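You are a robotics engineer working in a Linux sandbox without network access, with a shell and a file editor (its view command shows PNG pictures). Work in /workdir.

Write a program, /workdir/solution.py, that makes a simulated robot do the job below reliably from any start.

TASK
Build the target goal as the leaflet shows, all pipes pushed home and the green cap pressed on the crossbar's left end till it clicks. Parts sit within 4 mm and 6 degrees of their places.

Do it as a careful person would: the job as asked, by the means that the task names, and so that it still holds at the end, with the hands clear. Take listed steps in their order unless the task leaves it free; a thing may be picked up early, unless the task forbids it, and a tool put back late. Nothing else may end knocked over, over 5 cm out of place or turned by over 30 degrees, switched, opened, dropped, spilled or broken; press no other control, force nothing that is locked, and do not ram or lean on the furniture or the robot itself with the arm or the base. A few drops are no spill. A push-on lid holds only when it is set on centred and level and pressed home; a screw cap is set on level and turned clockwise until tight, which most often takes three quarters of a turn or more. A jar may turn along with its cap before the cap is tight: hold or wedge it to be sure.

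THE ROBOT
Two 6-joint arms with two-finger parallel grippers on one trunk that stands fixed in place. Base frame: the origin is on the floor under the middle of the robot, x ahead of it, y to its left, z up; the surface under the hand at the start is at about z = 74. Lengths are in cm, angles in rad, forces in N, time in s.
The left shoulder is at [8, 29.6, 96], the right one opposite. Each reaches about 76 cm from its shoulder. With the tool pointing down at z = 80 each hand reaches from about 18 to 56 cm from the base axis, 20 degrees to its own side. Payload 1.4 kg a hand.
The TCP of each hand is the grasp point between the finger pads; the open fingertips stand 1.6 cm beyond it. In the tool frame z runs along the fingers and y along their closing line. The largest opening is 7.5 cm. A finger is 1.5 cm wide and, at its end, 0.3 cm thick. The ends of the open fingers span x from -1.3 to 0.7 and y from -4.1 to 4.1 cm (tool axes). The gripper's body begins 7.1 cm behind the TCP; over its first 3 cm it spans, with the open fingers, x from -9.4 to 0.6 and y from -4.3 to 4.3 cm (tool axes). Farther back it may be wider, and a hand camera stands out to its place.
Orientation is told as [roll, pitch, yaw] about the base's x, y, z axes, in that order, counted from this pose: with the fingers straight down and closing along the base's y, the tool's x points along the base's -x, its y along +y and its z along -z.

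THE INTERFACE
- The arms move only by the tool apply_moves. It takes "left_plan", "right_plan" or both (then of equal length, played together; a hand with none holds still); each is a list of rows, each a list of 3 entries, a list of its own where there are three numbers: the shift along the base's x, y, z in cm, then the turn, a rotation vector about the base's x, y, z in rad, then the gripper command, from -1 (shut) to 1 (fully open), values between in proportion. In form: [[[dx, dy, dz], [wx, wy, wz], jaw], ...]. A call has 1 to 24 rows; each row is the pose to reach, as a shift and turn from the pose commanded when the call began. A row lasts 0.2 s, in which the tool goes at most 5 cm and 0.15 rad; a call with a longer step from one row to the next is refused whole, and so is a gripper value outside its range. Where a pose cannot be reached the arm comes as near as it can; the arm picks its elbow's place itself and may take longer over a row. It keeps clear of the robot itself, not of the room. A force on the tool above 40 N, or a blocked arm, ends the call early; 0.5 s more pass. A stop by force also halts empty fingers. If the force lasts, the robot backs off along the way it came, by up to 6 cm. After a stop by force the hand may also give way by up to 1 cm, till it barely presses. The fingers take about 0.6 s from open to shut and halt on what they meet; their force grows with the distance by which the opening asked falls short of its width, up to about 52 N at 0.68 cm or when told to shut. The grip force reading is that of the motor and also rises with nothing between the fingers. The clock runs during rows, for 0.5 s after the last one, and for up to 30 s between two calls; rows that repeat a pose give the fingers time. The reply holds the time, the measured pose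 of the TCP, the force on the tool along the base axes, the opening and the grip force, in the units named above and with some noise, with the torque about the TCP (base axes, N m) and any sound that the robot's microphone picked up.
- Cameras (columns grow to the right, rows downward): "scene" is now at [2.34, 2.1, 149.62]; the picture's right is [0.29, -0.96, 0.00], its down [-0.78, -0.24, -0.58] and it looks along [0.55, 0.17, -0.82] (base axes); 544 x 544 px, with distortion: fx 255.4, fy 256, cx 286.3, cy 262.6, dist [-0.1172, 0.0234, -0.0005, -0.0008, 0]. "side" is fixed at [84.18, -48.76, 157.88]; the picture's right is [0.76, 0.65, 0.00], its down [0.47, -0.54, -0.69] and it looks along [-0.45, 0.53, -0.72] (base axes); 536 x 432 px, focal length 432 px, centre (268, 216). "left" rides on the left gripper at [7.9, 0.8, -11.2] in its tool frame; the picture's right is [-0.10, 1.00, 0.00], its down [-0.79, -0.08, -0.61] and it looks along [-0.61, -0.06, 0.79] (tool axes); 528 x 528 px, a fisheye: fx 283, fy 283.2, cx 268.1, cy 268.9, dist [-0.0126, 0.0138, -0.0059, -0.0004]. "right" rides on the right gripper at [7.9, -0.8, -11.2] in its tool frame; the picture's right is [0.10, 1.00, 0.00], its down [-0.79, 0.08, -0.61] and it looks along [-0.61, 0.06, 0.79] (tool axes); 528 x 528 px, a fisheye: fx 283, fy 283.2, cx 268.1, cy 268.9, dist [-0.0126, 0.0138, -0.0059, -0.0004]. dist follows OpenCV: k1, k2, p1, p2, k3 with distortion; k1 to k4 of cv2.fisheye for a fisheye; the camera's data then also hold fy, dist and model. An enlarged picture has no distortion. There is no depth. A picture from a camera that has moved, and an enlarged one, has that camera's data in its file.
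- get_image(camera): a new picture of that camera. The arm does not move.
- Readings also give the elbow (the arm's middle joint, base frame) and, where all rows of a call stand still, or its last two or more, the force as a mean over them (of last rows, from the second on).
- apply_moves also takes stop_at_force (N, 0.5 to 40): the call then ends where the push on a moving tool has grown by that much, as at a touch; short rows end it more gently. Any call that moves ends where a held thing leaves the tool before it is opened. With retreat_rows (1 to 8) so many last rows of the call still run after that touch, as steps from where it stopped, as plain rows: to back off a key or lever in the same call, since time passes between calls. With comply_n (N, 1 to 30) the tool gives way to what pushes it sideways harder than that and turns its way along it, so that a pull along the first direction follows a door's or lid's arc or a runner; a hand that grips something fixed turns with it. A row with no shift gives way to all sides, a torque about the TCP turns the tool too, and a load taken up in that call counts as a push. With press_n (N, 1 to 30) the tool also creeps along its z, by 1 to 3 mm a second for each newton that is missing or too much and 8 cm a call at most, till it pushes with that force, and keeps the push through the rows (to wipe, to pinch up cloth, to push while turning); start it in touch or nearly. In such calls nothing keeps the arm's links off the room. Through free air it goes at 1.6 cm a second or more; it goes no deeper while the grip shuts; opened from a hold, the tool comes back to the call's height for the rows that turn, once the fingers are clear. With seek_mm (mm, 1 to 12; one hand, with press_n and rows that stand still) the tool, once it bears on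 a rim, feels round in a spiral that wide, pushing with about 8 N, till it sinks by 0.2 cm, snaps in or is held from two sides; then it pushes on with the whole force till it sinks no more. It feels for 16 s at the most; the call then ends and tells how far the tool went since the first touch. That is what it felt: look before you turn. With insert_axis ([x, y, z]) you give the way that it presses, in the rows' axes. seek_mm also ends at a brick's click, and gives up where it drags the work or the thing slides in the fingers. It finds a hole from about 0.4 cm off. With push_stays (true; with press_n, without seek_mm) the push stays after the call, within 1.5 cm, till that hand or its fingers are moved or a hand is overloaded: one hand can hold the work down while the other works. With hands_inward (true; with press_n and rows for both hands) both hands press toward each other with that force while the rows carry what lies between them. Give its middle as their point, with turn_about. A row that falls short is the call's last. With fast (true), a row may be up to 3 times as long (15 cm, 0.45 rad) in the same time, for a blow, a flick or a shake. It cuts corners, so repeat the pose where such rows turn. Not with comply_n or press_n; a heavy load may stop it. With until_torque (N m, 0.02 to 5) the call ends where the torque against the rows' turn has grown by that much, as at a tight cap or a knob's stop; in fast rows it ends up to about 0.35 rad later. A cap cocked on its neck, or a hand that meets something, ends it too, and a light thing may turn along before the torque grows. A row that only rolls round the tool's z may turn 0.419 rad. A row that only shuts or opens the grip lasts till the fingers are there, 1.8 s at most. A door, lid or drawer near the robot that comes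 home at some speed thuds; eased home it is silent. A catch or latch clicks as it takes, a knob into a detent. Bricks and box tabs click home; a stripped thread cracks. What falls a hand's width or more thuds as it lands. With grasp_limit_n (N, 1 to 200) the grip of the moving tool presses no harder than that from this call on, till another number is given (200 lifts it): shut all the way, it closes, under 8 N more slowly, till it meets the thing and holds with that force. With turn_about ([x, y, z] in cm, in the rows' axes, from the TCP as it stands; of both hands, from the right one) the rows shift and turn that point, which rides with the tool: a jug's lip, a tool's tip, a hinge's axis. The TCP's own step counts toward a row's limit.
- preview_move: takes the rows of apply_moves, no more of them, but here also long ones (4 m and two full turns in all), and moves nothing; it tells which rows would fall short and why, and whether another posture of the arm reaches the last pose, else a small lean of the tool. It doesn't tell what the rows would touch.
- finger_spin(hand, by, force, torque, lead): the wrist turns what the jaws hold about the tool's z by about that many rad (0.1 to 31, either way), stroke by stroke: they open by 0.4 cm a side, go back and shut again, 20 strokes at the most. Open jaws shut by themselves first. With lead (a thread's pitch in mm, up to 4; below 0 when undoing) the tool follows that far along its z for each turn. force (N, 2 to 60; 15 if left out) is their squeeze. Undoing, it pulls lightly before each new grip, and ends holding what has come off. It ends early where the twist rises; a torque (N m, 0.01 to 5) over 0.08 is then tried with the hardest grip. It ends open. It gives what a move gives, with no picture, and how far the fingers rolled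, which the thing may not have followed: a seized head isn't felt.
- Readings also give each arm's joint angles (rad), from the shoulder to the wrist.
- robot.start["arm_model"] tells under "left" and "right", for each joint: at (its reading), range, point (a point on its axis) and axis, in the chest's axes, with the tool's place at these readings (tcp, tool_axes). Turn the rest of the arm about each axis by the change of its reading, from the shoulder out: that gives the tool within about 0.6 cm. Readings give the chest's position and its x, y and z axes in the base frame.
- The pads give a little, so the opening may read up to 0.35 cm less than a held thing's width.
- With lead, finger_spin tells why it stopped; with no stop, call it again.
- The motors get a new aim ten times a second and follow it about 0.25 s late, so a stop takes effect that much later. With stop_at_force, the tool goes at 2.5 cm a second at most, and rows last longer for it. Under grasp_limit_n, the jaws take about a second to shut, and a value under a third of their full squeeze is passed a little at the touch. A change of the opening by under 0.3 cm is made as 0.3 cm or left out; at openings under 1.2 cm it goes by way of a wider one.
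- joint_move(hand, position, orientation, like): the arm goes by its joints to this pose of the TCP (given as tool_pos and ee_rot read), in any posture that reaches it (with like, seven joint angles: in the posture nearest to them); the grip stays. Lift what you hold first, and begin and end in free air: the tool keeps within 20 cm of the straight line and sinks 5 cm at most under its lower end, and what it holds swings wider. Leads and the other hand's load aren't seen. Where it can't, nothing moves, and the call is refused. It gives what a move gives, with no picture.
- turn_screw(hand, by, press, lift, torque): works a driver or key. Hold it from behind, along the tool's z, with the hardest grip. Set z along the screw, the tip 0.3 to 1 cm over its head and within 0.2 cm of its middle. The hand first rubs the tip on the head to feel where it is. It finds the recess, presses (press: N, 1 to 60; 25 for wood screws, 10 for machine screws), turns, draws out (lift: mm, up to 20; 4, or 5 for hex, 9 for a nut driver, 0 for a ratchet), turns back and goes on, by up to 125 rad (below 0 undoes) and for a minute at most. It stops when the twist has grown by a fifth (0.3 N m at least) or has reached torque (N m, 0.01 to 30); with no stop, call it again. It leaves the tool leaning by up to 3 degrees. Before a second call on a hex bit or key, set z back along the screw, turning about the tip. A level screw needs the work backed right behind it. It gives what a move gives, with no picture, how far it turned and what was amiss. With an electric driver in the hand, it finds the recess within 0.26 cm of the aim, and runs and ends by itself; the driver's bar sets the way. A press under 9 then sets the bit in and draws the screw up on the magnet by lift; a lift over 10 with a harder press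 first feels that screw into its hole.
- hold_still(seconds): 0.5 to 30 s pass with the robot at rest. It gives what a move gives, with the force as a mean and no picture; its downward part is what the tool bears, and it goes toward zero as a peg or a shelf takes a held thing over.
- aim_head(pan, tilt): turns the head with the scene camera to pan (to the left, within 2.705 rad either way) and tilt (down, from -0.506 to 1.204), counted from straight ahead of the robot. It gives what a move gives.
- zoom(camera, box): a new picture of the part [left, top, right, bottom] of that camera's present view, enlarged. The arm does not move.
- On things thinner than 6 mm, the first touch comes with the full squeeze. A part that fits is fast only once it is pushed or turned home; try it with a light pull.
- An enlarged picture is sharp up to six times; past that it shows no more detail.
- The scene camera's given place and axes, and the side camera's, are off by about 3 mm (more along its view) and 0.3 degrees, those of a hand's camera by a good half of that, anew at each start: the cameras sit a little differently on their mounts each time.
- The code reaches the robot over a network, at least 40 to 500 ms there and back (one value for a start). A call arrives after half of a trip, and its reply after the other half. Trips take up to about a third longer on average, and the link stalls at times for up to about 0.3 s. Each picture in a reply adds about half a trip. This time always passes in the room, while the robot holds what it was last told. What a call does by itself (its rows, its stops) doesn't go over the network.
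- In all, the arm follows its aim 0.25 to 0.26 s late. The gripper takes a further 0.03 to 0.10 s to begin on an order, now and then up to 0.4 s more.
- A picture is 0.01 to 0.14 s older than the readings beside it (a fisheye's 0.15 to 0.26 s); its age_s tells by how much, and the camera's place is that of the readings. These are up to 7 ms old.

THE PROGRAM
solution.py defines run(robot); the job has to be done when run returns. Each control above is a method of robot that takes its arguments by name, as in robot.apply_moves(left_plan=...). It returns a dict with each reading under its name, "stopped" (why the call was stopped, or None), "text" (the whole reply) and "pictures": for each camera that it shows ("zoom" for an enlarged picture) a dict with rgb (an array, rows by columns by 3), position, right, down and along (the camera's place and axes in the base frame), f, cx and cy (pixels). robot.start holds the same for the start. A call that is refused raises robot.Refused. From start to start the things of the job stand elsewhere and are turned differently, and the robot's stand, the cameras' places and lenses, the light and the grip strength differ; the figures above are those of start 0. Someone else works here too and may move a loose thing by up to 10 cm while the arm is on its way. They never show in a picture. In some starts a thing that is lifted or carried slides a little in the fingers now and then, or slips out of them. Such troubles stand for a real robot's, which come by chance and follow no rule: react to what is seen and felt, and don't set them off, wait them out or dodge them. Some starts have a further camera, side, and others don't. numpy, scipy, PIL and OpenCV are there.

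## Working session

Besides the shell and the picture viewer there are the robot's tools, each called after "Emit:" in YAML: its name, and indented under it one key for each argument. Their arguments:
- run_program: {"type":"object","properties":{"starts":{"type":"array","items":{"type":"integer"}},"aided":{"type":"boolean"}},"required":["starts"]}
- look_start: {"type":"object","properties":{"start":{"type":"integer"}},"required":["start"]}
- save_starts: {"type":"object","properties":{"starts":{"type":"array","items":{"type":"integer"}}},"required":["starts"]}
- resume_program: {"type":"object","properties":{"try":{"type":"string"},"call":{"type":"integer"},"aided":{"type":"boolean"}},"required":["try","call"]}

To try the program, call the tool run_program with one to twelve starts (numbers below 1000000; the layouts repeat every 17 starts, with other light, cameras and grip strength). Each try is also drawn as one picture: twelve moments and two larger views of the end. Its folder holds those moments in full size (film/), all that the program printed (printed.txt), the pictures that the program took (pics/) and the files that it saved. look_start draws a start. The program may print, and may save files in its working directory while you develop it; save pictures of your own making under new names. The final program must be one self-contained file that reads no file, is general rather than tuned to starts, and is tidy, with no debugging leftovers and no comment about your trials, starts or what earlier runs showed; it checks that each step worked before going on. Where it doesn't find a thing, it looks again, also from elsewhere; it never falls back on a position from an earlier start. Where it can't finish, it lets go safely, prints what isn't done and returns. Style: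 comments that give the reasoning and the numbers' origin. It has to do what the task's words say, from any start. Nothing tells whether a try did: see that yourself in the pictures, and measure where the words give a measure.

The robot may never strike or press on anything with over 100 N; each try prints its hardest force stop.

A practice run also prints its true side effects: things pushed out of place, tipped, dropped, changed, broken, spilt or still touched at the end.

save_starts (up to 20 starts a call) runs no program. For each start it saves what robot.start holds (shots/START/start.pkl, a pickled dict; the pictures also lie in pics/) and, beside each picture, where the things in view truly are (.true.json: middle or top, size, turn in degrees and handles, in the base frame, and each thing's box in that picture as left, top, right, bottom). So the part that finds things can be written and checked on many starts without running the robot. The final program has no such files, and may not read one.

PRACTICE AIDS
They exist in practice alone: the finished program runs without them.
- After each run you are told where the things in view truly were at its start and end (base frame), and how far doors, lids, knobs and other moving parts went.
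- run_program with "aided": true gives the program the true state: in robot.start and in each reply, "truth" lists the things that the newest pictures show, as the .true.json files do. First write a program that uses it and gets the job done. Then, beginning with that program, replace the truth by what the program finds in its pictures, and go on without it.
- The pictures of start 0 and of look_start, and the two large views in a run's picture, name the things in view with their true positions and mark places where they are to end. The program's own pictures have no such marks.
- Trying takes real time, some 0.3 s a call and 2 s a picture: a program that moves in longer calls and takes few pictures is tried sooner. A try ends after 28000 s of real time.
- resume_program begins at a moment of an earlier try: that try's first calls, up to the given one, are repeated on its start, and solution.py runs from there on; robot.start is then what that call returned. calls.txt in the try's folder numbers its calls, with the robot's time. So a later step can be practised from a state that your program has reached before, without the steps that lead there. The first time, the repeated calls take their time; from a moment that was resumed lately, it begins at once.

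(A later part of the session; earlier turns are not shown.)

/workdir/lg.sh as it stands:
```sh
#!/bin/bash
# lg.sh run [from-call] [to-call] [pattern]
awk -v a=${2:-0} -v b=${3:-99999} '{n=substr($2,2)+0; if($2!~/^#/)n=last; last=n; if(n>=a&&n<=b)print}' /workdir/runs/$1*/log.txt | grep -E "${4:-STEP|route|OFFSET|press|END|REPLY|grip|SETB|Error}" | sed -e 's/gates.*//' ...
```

View /workdir/tmp/m.png

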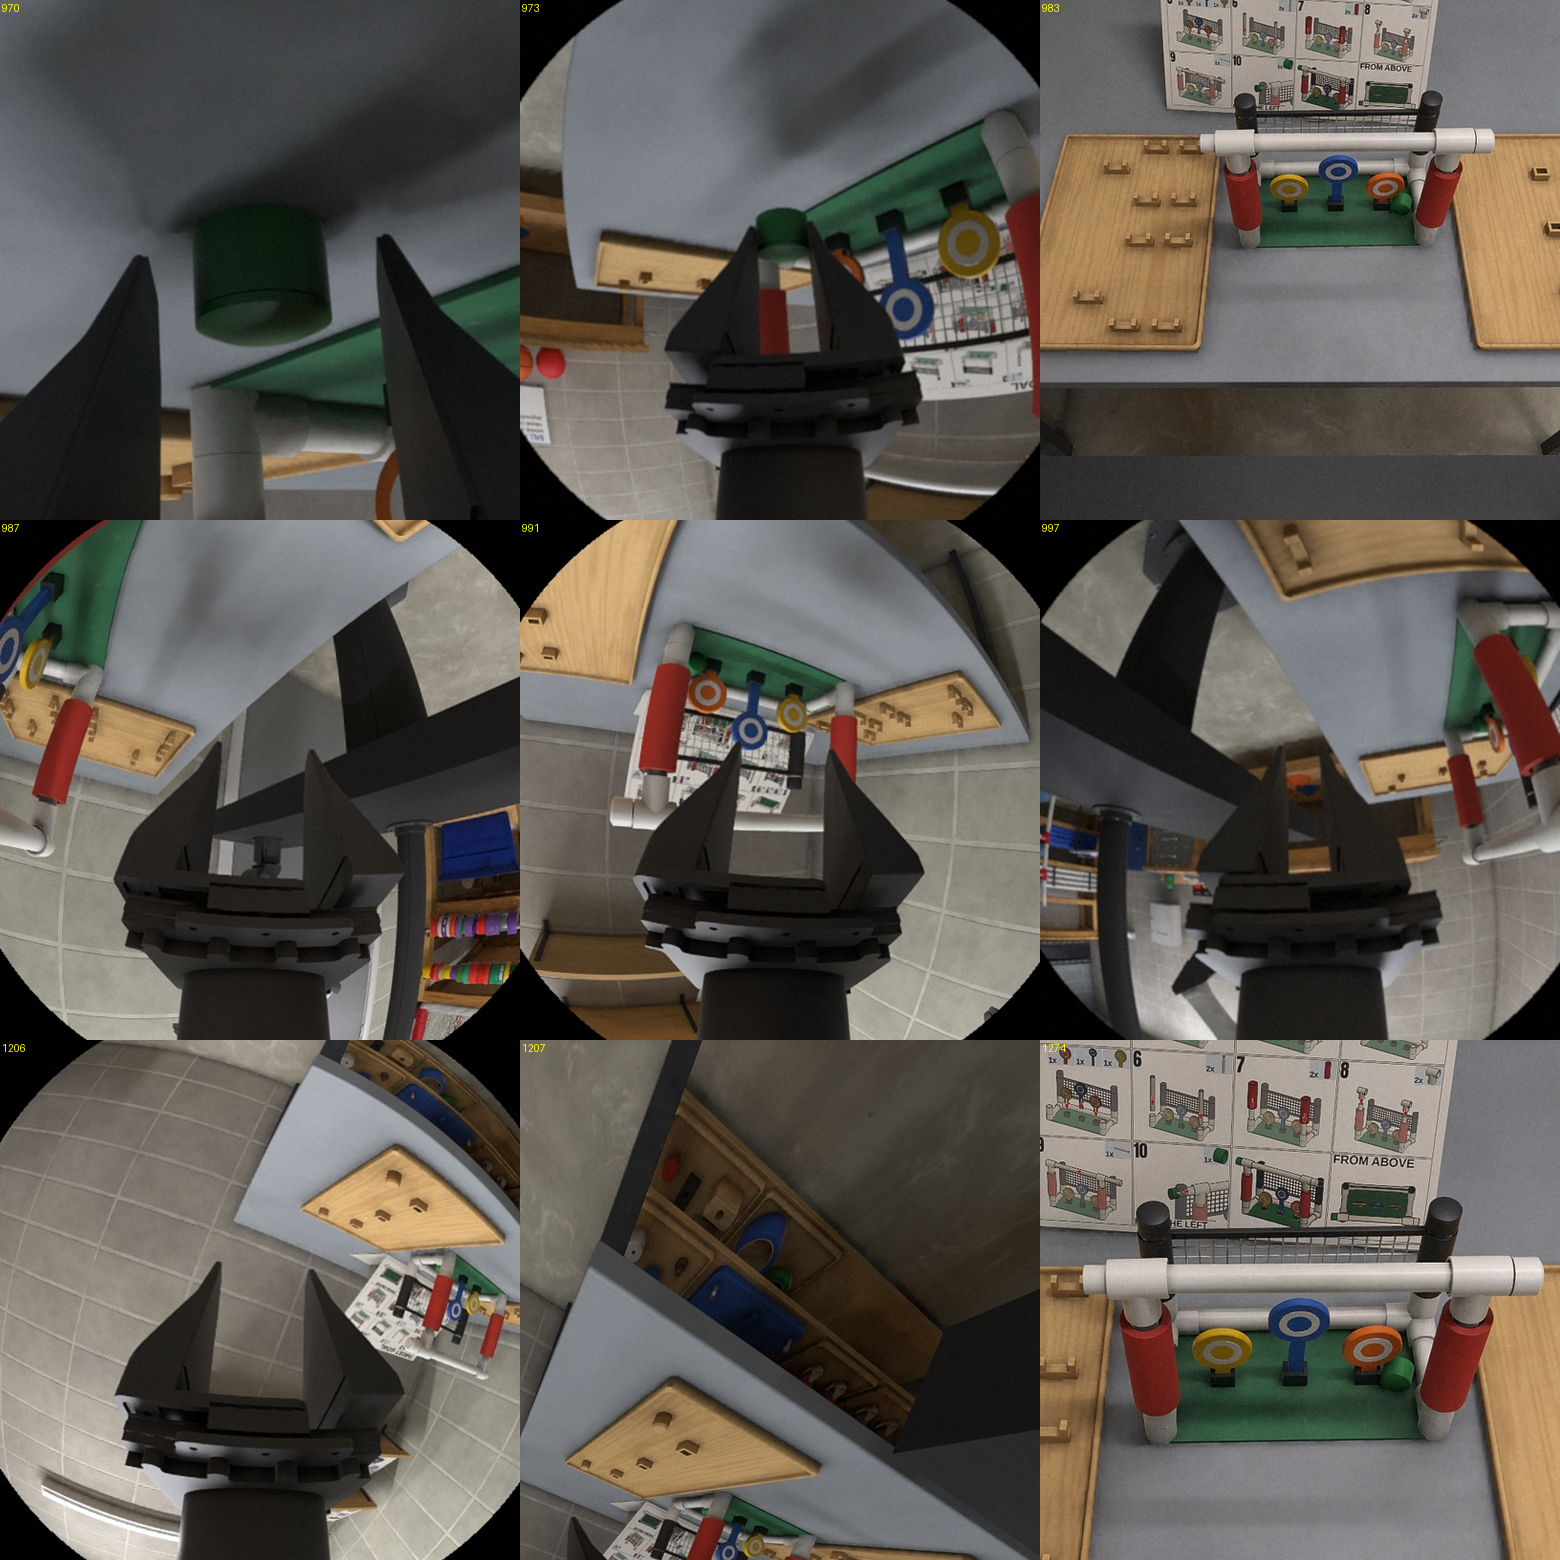

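```bash
cd /workdir && W=200 ./lg.sh 025_start61 985 1030 "GAUGE|REPLY|grip|SETB|move" | sed -e 's/ dq .* F/ F/' | cut -c1-130; echo; W=200 ./lg.sh 025_start65 641 765 "route|END|REPLY|SETB|LOST|OFFSET|press|TRUE frame" | cut -c1-110 | sed -e 's/OFFSET/O/' | tr '\n' ';'
```

```text
#990 GAUGE tee [-0.13 0.1 0. ]
#996 GAUGE tee [-0.01 0.04 0. ]
#997 grip right (4.66,) 4.66 0.0
#998 move right 3 [41.22 4.42 99.04] err [0.1 0.04 0.11] F [-2. -0. -1.]
#999 move left 11 [50.4 15.26 88.64] err [-0.06 0.03 -0.21] F [ 2. -1. 0.]
#1003 move right 29 [32.64 12.99 91.2 ] err [-0.16 0.05 -0.14] F [ 0. -1. 0.]
#1005 GAUGE tee [-0.02 -0.08 0. ]
#1007 REPLY ['right hand out of reach, approached as far as the arm can: row 12 (row 12: the arm would meet the other arm; short b
#1007 SETBACK the arm fell short
#1009 REPLY ['right hand out of reach, approached as far as the arm can: row 2 (row 2: the arm would meet the other arm; short by 
#1009 SETBACK the arm fell short
#1011 REPLY ['right hand out of reach, approached as far as the arm can: row 1 (row 1: the arm would meet the other arm; short by 
#1011 SETBACK the arm fell short
#1013 REPLY ['right hand out of reach, approached as far as the arm can: row 1 (row 1: the arm would meet the other arm; short by 
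#1013 SETBACK the arm fell short
#1015 REPLY ['right hand out of reach, approached as far as the arm can: row 1 (row 1: the arm would meet the other arm; short by 
#1015 SETBACK the arm fell short
#1018 move right 35 [ 35.07 -28.09 92.39] err [ 0.08 -0.07 -0.06] F [ 0. -1. -0.]
#1023 move left 42 [ 33.34 -11.95 97.4 ] err [-0.09 0.11 0.05] F [-1. 1. 0.]
#1025 GAUGE tee [ 0.09 0.29 -0. ]
#1027 move left 38 [ 22.39 32.26 131.39] err [ 0.03 -0.12 0.02] F [0. 1. 0.]
#1028 move right 19 [ 38.16 -20.42 98.76] err [-0.07 -0.14 -0.16] F [-1. -0. 1.]
#1030 move right 5 [ 38.63 -18.01 95.07] err [ 0.03 -0.01 0.08] F [ 0. -0. 0.]

#641 TRUE frame [46.5 4.9 76.9] -99.0 0 believed [46.43 5.14 73.78];#643 route tee [ 39.47 -17.77 76.94] pick left at[-0.1 0. 3.7] z[ 0.7 0. -0.7] x[-0.7 0. -0.7] w4.4 1.6s;#654 route tee [ 39.25 -17.6 80.85] fit 1.4s;#662 O [0.01 0.15 5.15] [ 2.12 1.01 -0.66] ;#665 O [-0.05 -0.05 3.33] [0.07 0.2 0.31] ;#668 O [ 0.2 -0.02 2.98] [0.43 0.42 0.02] ;#671 O [ 0.01 -0.01 2.71] [ 0.21 -2.43 0.22] ;#673 press 4 F [-1.2 -0. 1.9] [-0.05 0.01 2.48] [ 0.28 -0.82 0.2 ] 4.32;#675 O [ 0.05 -0. 2.61] [ 0.22 -1.41 0.25] ;#677 press 4 F [-0.9 -0. 2.9] [ 0.27 -0.04 2.65] [ 0.16 -1.3 0.24] 4.32;#679 O [ 0.24 -0.05 2.6 ] [ 0.13 -0.87 0.17] ;#682 O [ 0.13 -0.09 2.61] [ 0.26 -3. 0.07] ;#684 press 4 F [-1.2 0.1 1.9] [ 0.07 -0.11 2.6 ] [-0.11 -1.04 0.14] 4.32;#686 O [ 0.12 -0.02 2.57] [-0.06 -0.74 0.29] ;#688 press 4 F [-0.4 0.1 5. ] [ 0.58 -0.02 2.57] [ 0.19 -1.25 0. ] 4.32;#690 O [0.47 0.01 2.52] [ 0.11 -1.75 -0.47] ;#693 O [-0.28 -0.06 2.57] [-0.2 -0.52 0.4 ] ;#695 press 4 F [-0.2 0. 3. ] [ 0.47 -0.12 2.51] [ 0. -1.32 0.01] 4.32;#697 O [ 0.36 -0.1 2.53] [-0.15 -0.92 -0.01] ;#700 O [ 0.1 -0.13 2.57] [-0.03 -1.59 0.35] ;#702 press 4 F [-1.2 0.1 2.1] [ 0.18 -0.04 2.59] [ 0.22 -1.07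 0.15] 4.32;#704 O [ 0.1 -0.07 2.54] [0.28 0.71 0.12] ;#707 O [0.2 0. 2.54] [ 0.47 -4.45 -0.13] ;#710 O [0.14 0.01 2.52] [-0.42 2.1 -0.21] ;#713 O [-0.14 0.22 2.8 ] [-0.34 0.5 -0.04] ;#715 press 4 F [-0.2 0.5 3.7] [0.53 0.01 2.52] [-0.54 -1.05 -0.05] 4.32;#715 SETBACK the tee does not go in;#720 route tee [42.25 18.37 98.46] fit 1.0s;#729 O [-0.28 -0.04 6.34] [-0.18 0.41 -0.46] ;#732 O [-0.18 0.08 3.6 ] [0.03 0.42 0.47] ;#735 O [0.16 0.03 2.74] [ 0.04 0.96 -0.27] ;#738 O [-0.2 0.09 2.7 ] [ 0.07 1.61 -0.1 ] ;#741 O [ 0.03 -0.1 2.84] [-0.22 1.13 0.54] ;#743 press 4 F [0. 0. 1.9] [-0.12 -0.06 2.19] [-0.22 0.19 0.1 ] 4.32;#745 O [-0.12 -0.03 2.18] [-0.22 0.21 0.14] ;#746 press 4 F [-0.2 0.1 1.3] [-0.12 -0.03 2.18] [-0.22 0.21 0.14] 4.32;#747 press 8 F [ 0.6 -0.2 5. ] [-0.17 -0.02 2.12] [-0.2 0.32 0.14] 4.32;#748 press 12 F [0.4 0. 8. ] [-0.17 -0.02 2.05] [-0.18 0.43 0.14] 4.32;#749 press 16 F [ 0.8 -0.3 11.6] [-0.4 0.02 1.55] [-0.04 1.26 0.14] 4.32;#750 press 16 F [ 0.6 -0. 13. ] [-0.39 -0.04 1.25] [-0.04 1.26 0.05] 4.32;#751 press 20 F [ 0.7 -0.1 12.9] [-0.45 -0. 0.23] [0.12 1.76 0.07] 4.32;#752 press 20 F [ 0.7 -0.1 18.5] [-0.45 0. -0.23] [0.11 1.67 0.06] 4.32;#753 press 24 F [ 0.2 -0.5 22.8] [-0.46 0.06 -0.48] [0.03 1.22 0.13] 4.32;#754 press 28 F [ 0.2 -0.1 25.7] [-0.43 0. -0.75] [0.04 1.26 0.06] 4.32;#755 press 32 F [-0.2 0.3 29. ] [-0.37 0.05 -0.96] [0.02 1.15 0.13] 4.32;#756 press 8.0 F [-0.1 -0. 12.9] [ 0.08 -0.03 -0.21] [-0.22 -0.37 0.12] 4.32;#757 press 0 F [-0.6 0.7 2.6] [ 0.14 -0.04 -0.11] [-0.25 -0.54 0.11] 4.32;#763 END [-0.05 0.09 0. ] [-0.57 1. 0.55];#764 TRUE frame [46.5 4.9 76.9] -99.0 0 believed [46.49 5.05 73.74];
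```

```bash
cd /workdir && W=200 ./lg.sh 025_start65 810 1072 "route|END|REPLY|SETB|LOST|OFFSET|grip" | cut -c1-110 | sed -e 's/OFFSET/O/' | tr '\n' ';'; echo; W=200 ./lg.sh 025_start65 1012 1025 "view"
```

```text
#811 route crossbar [47.04 37.9 76.64] pick left at[-0.1 0. 26.2] z[-0.9 0. -0.5] x[-0.5 0. 0.9] w2.1 2.2s;#823 grip left (0, 200) 2.03 57.2;#825 route crossbar [46.82 37.92 80.84] pass at[ 0.7 0. 32.8] z[-1. 0. -0.] x[-0. 0. 1.] w2.8 0.5s;#833 grip right (0, 200) 2.75 56.5;#834 grip left (3.83,) 3.83 0.1;#838 route crossbar [ 50.38 1.94 105.76] fit 0.3s;#847 O [ 0.9 -4.04 24.24] [-6.65 -1.78 0. ] ;#851 O [ 0.9 -0.24 21.47] [-0.59 -0.63 0. ] ;#855 O [-0.05 -0.06 20.3 ] [ 0.29 -0.2 0. ] ;#859 O [ 0.09 -0.19 19.32] [ 0.29 0.05 -0. ] ;#867 grip right (4.54,) 4.54 0.1;#875 grip right (0, 200) 2.74 57.0;#884 O [-0.35 0.44 10.33] [ 0.23 0.08 -0. ] ;#891 O [-0.14 0.36 7.31] [ 0.15 0.27 -0. ] ;#898 O [0.18 0.12 6.34] [ 0.49 -0.21 0. ] ;#905 O [-0.88 1.11 6.96] [ 2.14 1.67 -0. ] ;#912 O [-0.23 0.74 6.8 ] [ 0.39 0.3 -0. ] ;#918 O [ 0.37 -0.56 8.19] [-1.47 -1.24 0. ] ;#925 O [-0.11 -0.01 6.95] [ 0.09 0.18 -0. ] ;#932 O [ 0.01 -0.25 6.21] [-0.47 -0.07 0. ] ;#939 O [-0.14 -0.18 6.6 ] [-0.28 0.24 0. ] ;#946 O [-0.07 -0.17 6.58] [-0.26 0.07 0. ] ;#953 O [-0.01 -0.03 5.73] [ 0.04 -0.01 0. ] ;#959 grip right (4.54,) 4.54 0.0;#963 END [-0.03 -0.09 0.02] [-0.14 0. 0. ];#965 route green cap [ 67.23 -19.97 74.8 ] pick right at[-1. 0. 2.3] z[ 0.7 0. -0.7] x[-0.7 0. -0.7] w2.8 1.0s;#976 grip right (0, 200) 2.68 57.1;#978 route green cap [ 67.33 -19.61 79.01] pass at[0.7 0. 1.6] z[-1. 0. -0.3] x[-0.3 0. 1. ] w2.8 0.7s;#987 grip left (0, 200) 2.72 57.1;#988 grip right (4.48,) 4.48 0.1;#993 route green cap [31.84 -0.64 96.28] fit 0.5s;#1003 grip right (0, 200) 2.74 56.6;#1006 O [-0.16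 -0.1 5.75] [ 0.6 0.17 -0. ] ;#1009 O [ 0.1 -0.12 3.32] [ 0.67 0.29 -0. ] ;#1012 O [-0.02 -0.1 2.3 ] [-0.21 -0.07 0. ] ;#1015 O [-0.03 0.14 2.08] [-0.18 0.3 0. ] ;#1018 O [-0.01 0.08 2.15] [-0.15 0.37 0. ] ;#1022 O [0.41 0.13 1.41] [ 0.04 -0.17 0. ] ;#1024 O [0.42 0.1 1.52] [-0.24 -0.63 0. ] ;#1024 SETBACK the green cap cannot be made out at its place;#1025 grip left (0, 200) 2.72 56.3;#1026 grip right (0, 200) 2.74 57.1;#1030 grip right (4.54,) 4.54 0.2;#1032 route green cap [43.61 25.99 94.87] fit 0.6s;#1043 grip right (0, 200) 2.74 56.9;#1046 O [-0.02 -0.05 5.72] [-0.06 0.11 0. ] ;#1049 O [-0.17 0.03 3.22] [-0.05 0.65 0. ] ;#1052 O [0.01 0.01 2.32] [-0.1 0.14 0. ] ;#1056 O [0.03 0.13 1.56] [ 0.49 -0.42 0. ] ;#1061 REPLY ['heard: snap'] None;#1066 grip left (4.5200000000000005,) 4.52 0.0;#1069 END [0.02 0.04 0.04] [ 0.22 -0.52 0. ];#1070 grip right (4.54,) 4.54 0.0;
#1012 view l846 n2 frame:88/31 net:85/49 yellow:72/43 pad:98/50 crossb:81/50 tee:83/38
#1012 view s1987 n2 net:100/50 pad:97/52 crossb:89/17 tee:80/25 blackc:58/22
#1012 view l846 s1987 n3 greenc:61/9
#1015 view l823 n2 frame:88/51 net:85/50 yellow:70/39 pad:98/50 pad:100/50 crossb:80/50 tee:84/50
#1015 view s1987 n2 net:100/50 pad:97/52 crossb:96/50 tee:81/36 blackc:70/27
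#1015 view l823 s1987 n3 greenc:63/8
#1018 view l833 n2 frame:89/48 net:89/50 yellow:71/42 pad:97/50 pad:100/50 crossb:88/50 tee:87/49
#1018 view s1987 n2 net:100/50 pad:95/52 crossb:90/50 tee:78/27 blackc:63/27
#1018 view l833 s1987 n3 greenc:65/10
#1022 view l762 n2 frame:85/63 net:90/50 yellow:69/35 pad:98/50 crossb:20/50 tee:90/50
#1022 view s1983 n2 pad:96/51 crossb:11/7 tee:83/72 blackc:80/50
#1022 view l762 s1983 n3 greenc:67/8
#1024 view l774 n2 frame:86/51 net:90/50 yellow:70/37 pad:98/50 crossb:18/50 tee:88/50
#1024 view s1983 n2 pad:96/51 crossb:14/6 tee:85/72 blackc:68/20
#1024 view l774 s1983 n3 greenc:60/5
```

```bash
cd /workdir && wc -l src/* && cat build.sh && cat src/60_room.py
```

```text
   234 src/10_geometry.py
   192 src/20_parts.py
   170 src/30_belief.py
   390 src/40_vision.py
    86 src/45_kinematics.py
   215 src/50_arm.py
   211 src/60_room.py
   319 src/70_plan.py
   587 src/80_job.py
  2404 total
#!/bin/bash
# build.sh [experiment]  -> solution.py
cd /workdir
if [ -z "$1" ]; then cat src/*.py > solution.py; else cat src/*.py devtail.py exp/$1.py > solution.py; fi
python3 -c "import ast;ast.parse(open('/workdir/solution.py').read())"
# ======================================================================================
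# The room: where things are, as the cameras tell it.
# ======================================================================================

ROBOT_BODY = [box((-20, 16.5), (-46, 46), (0, 88)), Tube((0, 0, 80), (0, 0, 160), 4)]   # platform, mast
PLACES = np.array(list(itertools.product(range(14, 96), range(-72, 73), [0.0])))    # all within reach


class Room(Rig):
    def __init__(self, robot):
        super().__init__(robot)
        pictures = robot.start["pictures"]
        self.rng = np.random.default_rng(0)
        self.head = Node(self.belief, camera_pose(pictures["scene"]), np.zeros(6))
        self.scene = Node(self.belief, np.eye(4), sigmas((0.3, 0.3, 0.5), 0.3 * DEG), self.head)
        self.cameras = {"scene": self.scene, "left": self.left.camera, "right": self.right.camera}
        self.lenses = {name: Lens(pictures[name]) for name in self.cameras}
        self.balances = {name: white_balance(pictures[name]) for name in self.cameras}
        self.parts = [Part(self.belief, name, kind) for name, kind in kit()]
        self.leaflet, *self.pieces = self.parts
        self.frame = self.pieces[0]
        self.frame.fitted = True
        self.supports = {}       # each part's cradles or holder, which stay when it is taken

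    @property
    def known(self):
        return [part for part in self.parts if part.known and (self.frame.known or not part.fitted)]

    @property
    def stands(self):
        return [stand for stands in self.supports.values() for stand in stands]

    def blockers(self, camera):
        """All that can hide something from a camera: (owner, pose, solids, growth)."""
        result = [(part, part.pose, part.solids, 0.03) for part in self.known]
        result += [(None, *fixed, 0) for fixed in self.stands + [(np.eye(4), ROBOT_BODY[:1])]]
        for arm in self.arms:
            (T, gripper), limbs = arm.bodies()
            result.append((arm, *limbs, 0.5))
            if camera is arm.camera:     # the palm and fingers hide things from it, but not its own body
                result += [(camera, T, gripper[:3], 0.5), (arm, T, gripper[5:], 0.25)]
            else:
                result.append((arm, T, gripper, 0.3))
        return result

    def snap(self, name, points=None, margin=1.0):
        """A new view from a camera, enlarged to the points and so many cm around them."""
        camera, lens = self.cameras[name], self.lenses[name]
        half = np.inf
        if points is not None:
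            local = apply(inv(camera.pose), points)
            uv = lens.project(local)
            palm = [b[1:] for b in self.blockers(camera) if b[0] is camera]
            inside = lens.shows(uv) & ~hidden(np.array(points), camera.pose[:3, 3], palm)
            if inside.any():
                low, high = uv[inside].min(axis=0), uv[inside].max(axis=0)
                half = (high - low).max() / 2 + margin * lens.f[0] / norm(local, axis=1).mean()
        if half > 0.27 * lens.size[0]:
            picture = self.robot.get_image(camera=name)["pictures"][name]
        else:
            half = int(max(half, lens.size[0] / 12))     # sharp up to six times
            u, v = np.clip((low + high) / 2, half, lens.size - half).astype(int).tolist()
            picture = self.robot.zoom(camera=name, box=[u - half, v - half, u + half, v + half])["pictures"]["zoom"]
        if name == "scene":
            self.head.value = camera_pose(picture)
        return View(picture, camera, self.balances[name])

    def study(self, views, parts):
        """Fits parts to views taken from where the cameras now are; returns each one's Fit."""
        parts = [p for p in parts if any(v.shows(v.pixels(apply(p.pose, p.skin))).any() for v in views)]
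        return fit(self.belief, views, parts, self.blockers, self.rng)

    def visible(self, camera, points, ignore=()):
        """Which points nothing hides from a camera."""
        return ~hidden(points, camera.pose[:3, 3], [b[1:] for b in self.blockers(camera) if b[0] not in ignore])

    def claimed(self, view, points, part):
        """Which points line up with something else of the part's colour, which would look the same."""
        alike = [(p.pose, [s for s in p.solids if s.colour == part.colour], 0.2) for p in self.known if p is not part]
        return hidden(2 * points - view.eye, view.eye, alike)

    def in_sight(self, view, part):
        """The share of a part that a view shows."""
        points = apply(part.pose, part.skin)
        return np.mean(view.shows(view.pixels(points)) & self.visible(view.camera, points, [part]))

    def refit(self, views, parts, unsettle):
        """As study(), but a fit can lock on to the wrong edges, and things do shift. So it supposes
        in turn hardly any shift, a common one and a big one, and keeps what suits best."""
        saved, trials = self.belief.save(), []
        for scale, handicap, enough in ((0.15, 0, 1.15), (1, 0.02, 0.8), (6, 0.2, 0)):
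            self.belief.restore(saved)
            unsettle(scale)
            results = self.study(views, parts)
            share, worst, _ = overall(results.values())
            trials.append((share + worst / 2 - handicap, self.belief.save(), results))
            score, state, results = max(trials, key=first)
            if score > enough or not results:
                break
        self.belief.restore(state)
        return results

    def orient(self, view, parts):
        """Finds where a camera is among parts that rest, allowing for a nudge to the frame."""
        def unsettle(scale):
            self.frame.loosen(np.array([0.15, 0.15, 0.01]) * scale, Z * 0.6 * DEG * scale)
            if view.camera is not self.scene:
                view.camera.parent.loosen(WANDER[:3] * scale, WANDER[3:] * scale)

        return self.refit([view], parts, unsettle)

    def locate(self, views, part):
        """Measures where a part is among others; returns the Fit of the part."""
        for view in views:
            self.orient(view, [other for other in self.known if other is not part])
        return overall(self.refit(views, [part], part.unsettle).values())

    def guesses(self, view, part, rest):
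        """Tries a part that rests this way at all places that show its colour, and at all turns.
        Returns the poses that suit a view best, each with its cost."""
        lying = abs(rest[2, 2]) < 0.5
        floor = (TABLE + TRAY) / 2 if part.kind.grasps else TABLE
        height = CRADLE if part.is_pipe and lying else floor - apply(rest, part.skin)[:, 2].min()
        pivot = apply(rest, part.solids[0].centre)
        rest, marks = shift((*-pivot[:2], height)) @ rest, PLACES + Z * (pivot[2] + height)
        uv = view.pixels(marks)
        keep = view.shows(uv)
        if not keep.any():
            return []
        scale = view.f[0] / norm(marks[keep].mean(axis=0) - view.eye)     # pixels per cm
        coloured = cv2.dilate(view.colour(part.colour), np.ones((int(1.5 * scale) + 1,) * 2))
        keep &= coloured.ravel()[view.index(uv)] > 0.5
        places = PLACES[keep][self.visible(view.camera, marks[keep]) & ~self.claimed(view, marks[keep], part)]
        # Within a cell of 20 cm, the outline looks much the same everywhere.
        cells = [places[(places // 20 == cell).all(axis=1)] for cell in np.unique(places // 20, axis=0)]
        middle = PLACES[np.argmin(norm(uv - view.size / 2, axis=1))]
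        radius = norm(apply(rest, part.skin)[:, :2], axis=1).max()
        turns = 1 if part.round and not lying else int(6 + 3 * radius) * 2 + 1
        trials = []
        for T in pose(R=spin(Z, np.arange(turns) * 2 * np.pi / turns)) @ rest:
            edges = Edges(view, part, T=shift(middle) @ T, spacing=scale * part.reach / 12)
            pick = self.rng.permutation(np.flatnonzero(edges.outline))[:60]
            if len(pick):
                trials += [trial for cell in cells for trial in best_places(edges, pick, T, cell, scale)]
        best = []
        for cost, T in sorted(trials, key=first)[:400]:
            gaps = (gap(B @ shift(part.middle), T @ shift(part.middle)) for _, B in best)
            if len(best) < 6 and not any(distance < 2.5 and angle < 1.2 for distance, angle in gaps):
                best.append((cost, T))
        return best

    def suppose(self, part, T, view):
        """Puts a part near a pose and fits it to a view; returns how convincing that is, 0 to 1."""
        part.place(inv(view.camera.pose) @ T, view.camera)     # a guess shares its camera's errors
        part.attach(None)
        part.loosen((0.6, 0.6, 3), (0.3, 0.3, 0.6 / part.reach), shift(part.centre))
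        # The frame stands on the table, a part there or on a tray, and a lost one on anything.
        height, tilt = (0.9 if part.hints else 0.3, 0.01) if part.kind.grasps else (0.08, 1e-4)
        motion = adjoint(shift(-part.centre)) @ part.motion()
        self.belief.observe(motion[2:5], np.zeros(3), (height, tilt, tilt))
        part.known = True
        if part.hints and part.kind.grasps:      # it may lie aslant
            results = self.refit([view], [part], lambda k: part.loosen(0, k * DEG * (X + Y), shift(part.centre)))
        else:
            self.note_support(part)
            results = self.study([view], [part])
        result = results.get(part, Fit(0, 0, 0))
        edges = Edges(view, part, [b[1:] for b in self.blockers(view.camera) if b[0] is not part], spacing=3)
        rim = edges.outline
        others = [p for p in self.known if p is not part and not (p.fitted and part.hints)]
        if result.share <= FITS or rim.sum() < 10 or any(part.pierces(p) or p.pierces(part) for p in others):
            return 0
        contrast = edges.contrast(edges.uv[None, rim], 3, rim)[0]
        contrast *= ~self.claimed(view, apply(part.pose, edges.points[rim]), part)
        seen = self.in_sight(view, part)
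        return (np.mean([*result[:2], contrast.mean(), worst_side(contrast, edges.normal[rim])])
                * min(0.4 + seen, 0.85 + 0.15 * seen))

    def search(self, part, views, least):
        """Looks for a part in some views, and marks it as known if it scores at least so much."""
        rests = part.kind.rests if part.hints else part.kind.rests[:1]
        guesses = sorted([(cost - 2 * part.odds(T), T, view) for view in views for rest in rests
                          for cost, T in self.guesses(view, part, rest)], key=first)
        guesses = guesses[:9] + [(0, T, view) for T in part.hints for view in views]
        if part.name == "crossbar":
            guesses += [(0, T @ turn(Y * np.pi, part.middle), view) for _, T, view in guesses[:2]]
        saved, supports, trials = self.belief.save(), self.supports.copy(), []
        for _, T, view in guesses:
            trials.append((self.suppose(part, T, view) + part.odds(part.pose), part.pose, view))
            self.belief.restore(saved)
            part.known, self.supports = False, supports.copy()
        score, *best = max(trials, key=first, default=[0])
        part.known = score > least and self.suppose(part, *best) > 0

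    def search_all(self, parts, views):
        """Clear finds are taken first, so that a short pipe isn't seen in a piece of a longer one."""
        for least, part in itertools.product((0.58, 0.35), parts):
            if not part.known:
                self.search(part, views, least)

    def note_support(self, part):
        """Cradles and holders look just like the tray, so their places follow from the parts'."""
        T = part.pose
        if "target" in part.name:
            self.supports[part] = [(pose(T[:3, 3] * (1, 1, 0), rot(Z * heading(T[:3, 0]))), holder_shape())]
        elif part.is_pipe:
            inset = 4.2 if part.name == "crossbar" else 2.0
            self.supports[part] = [(pose(apply(T, Z * at) * (1, 1, 0), rot(Z * heading(T[:3, 2]))), cradle_shape())
                                   for at in (inset, 2 * part.middle[2] - inset)]
```

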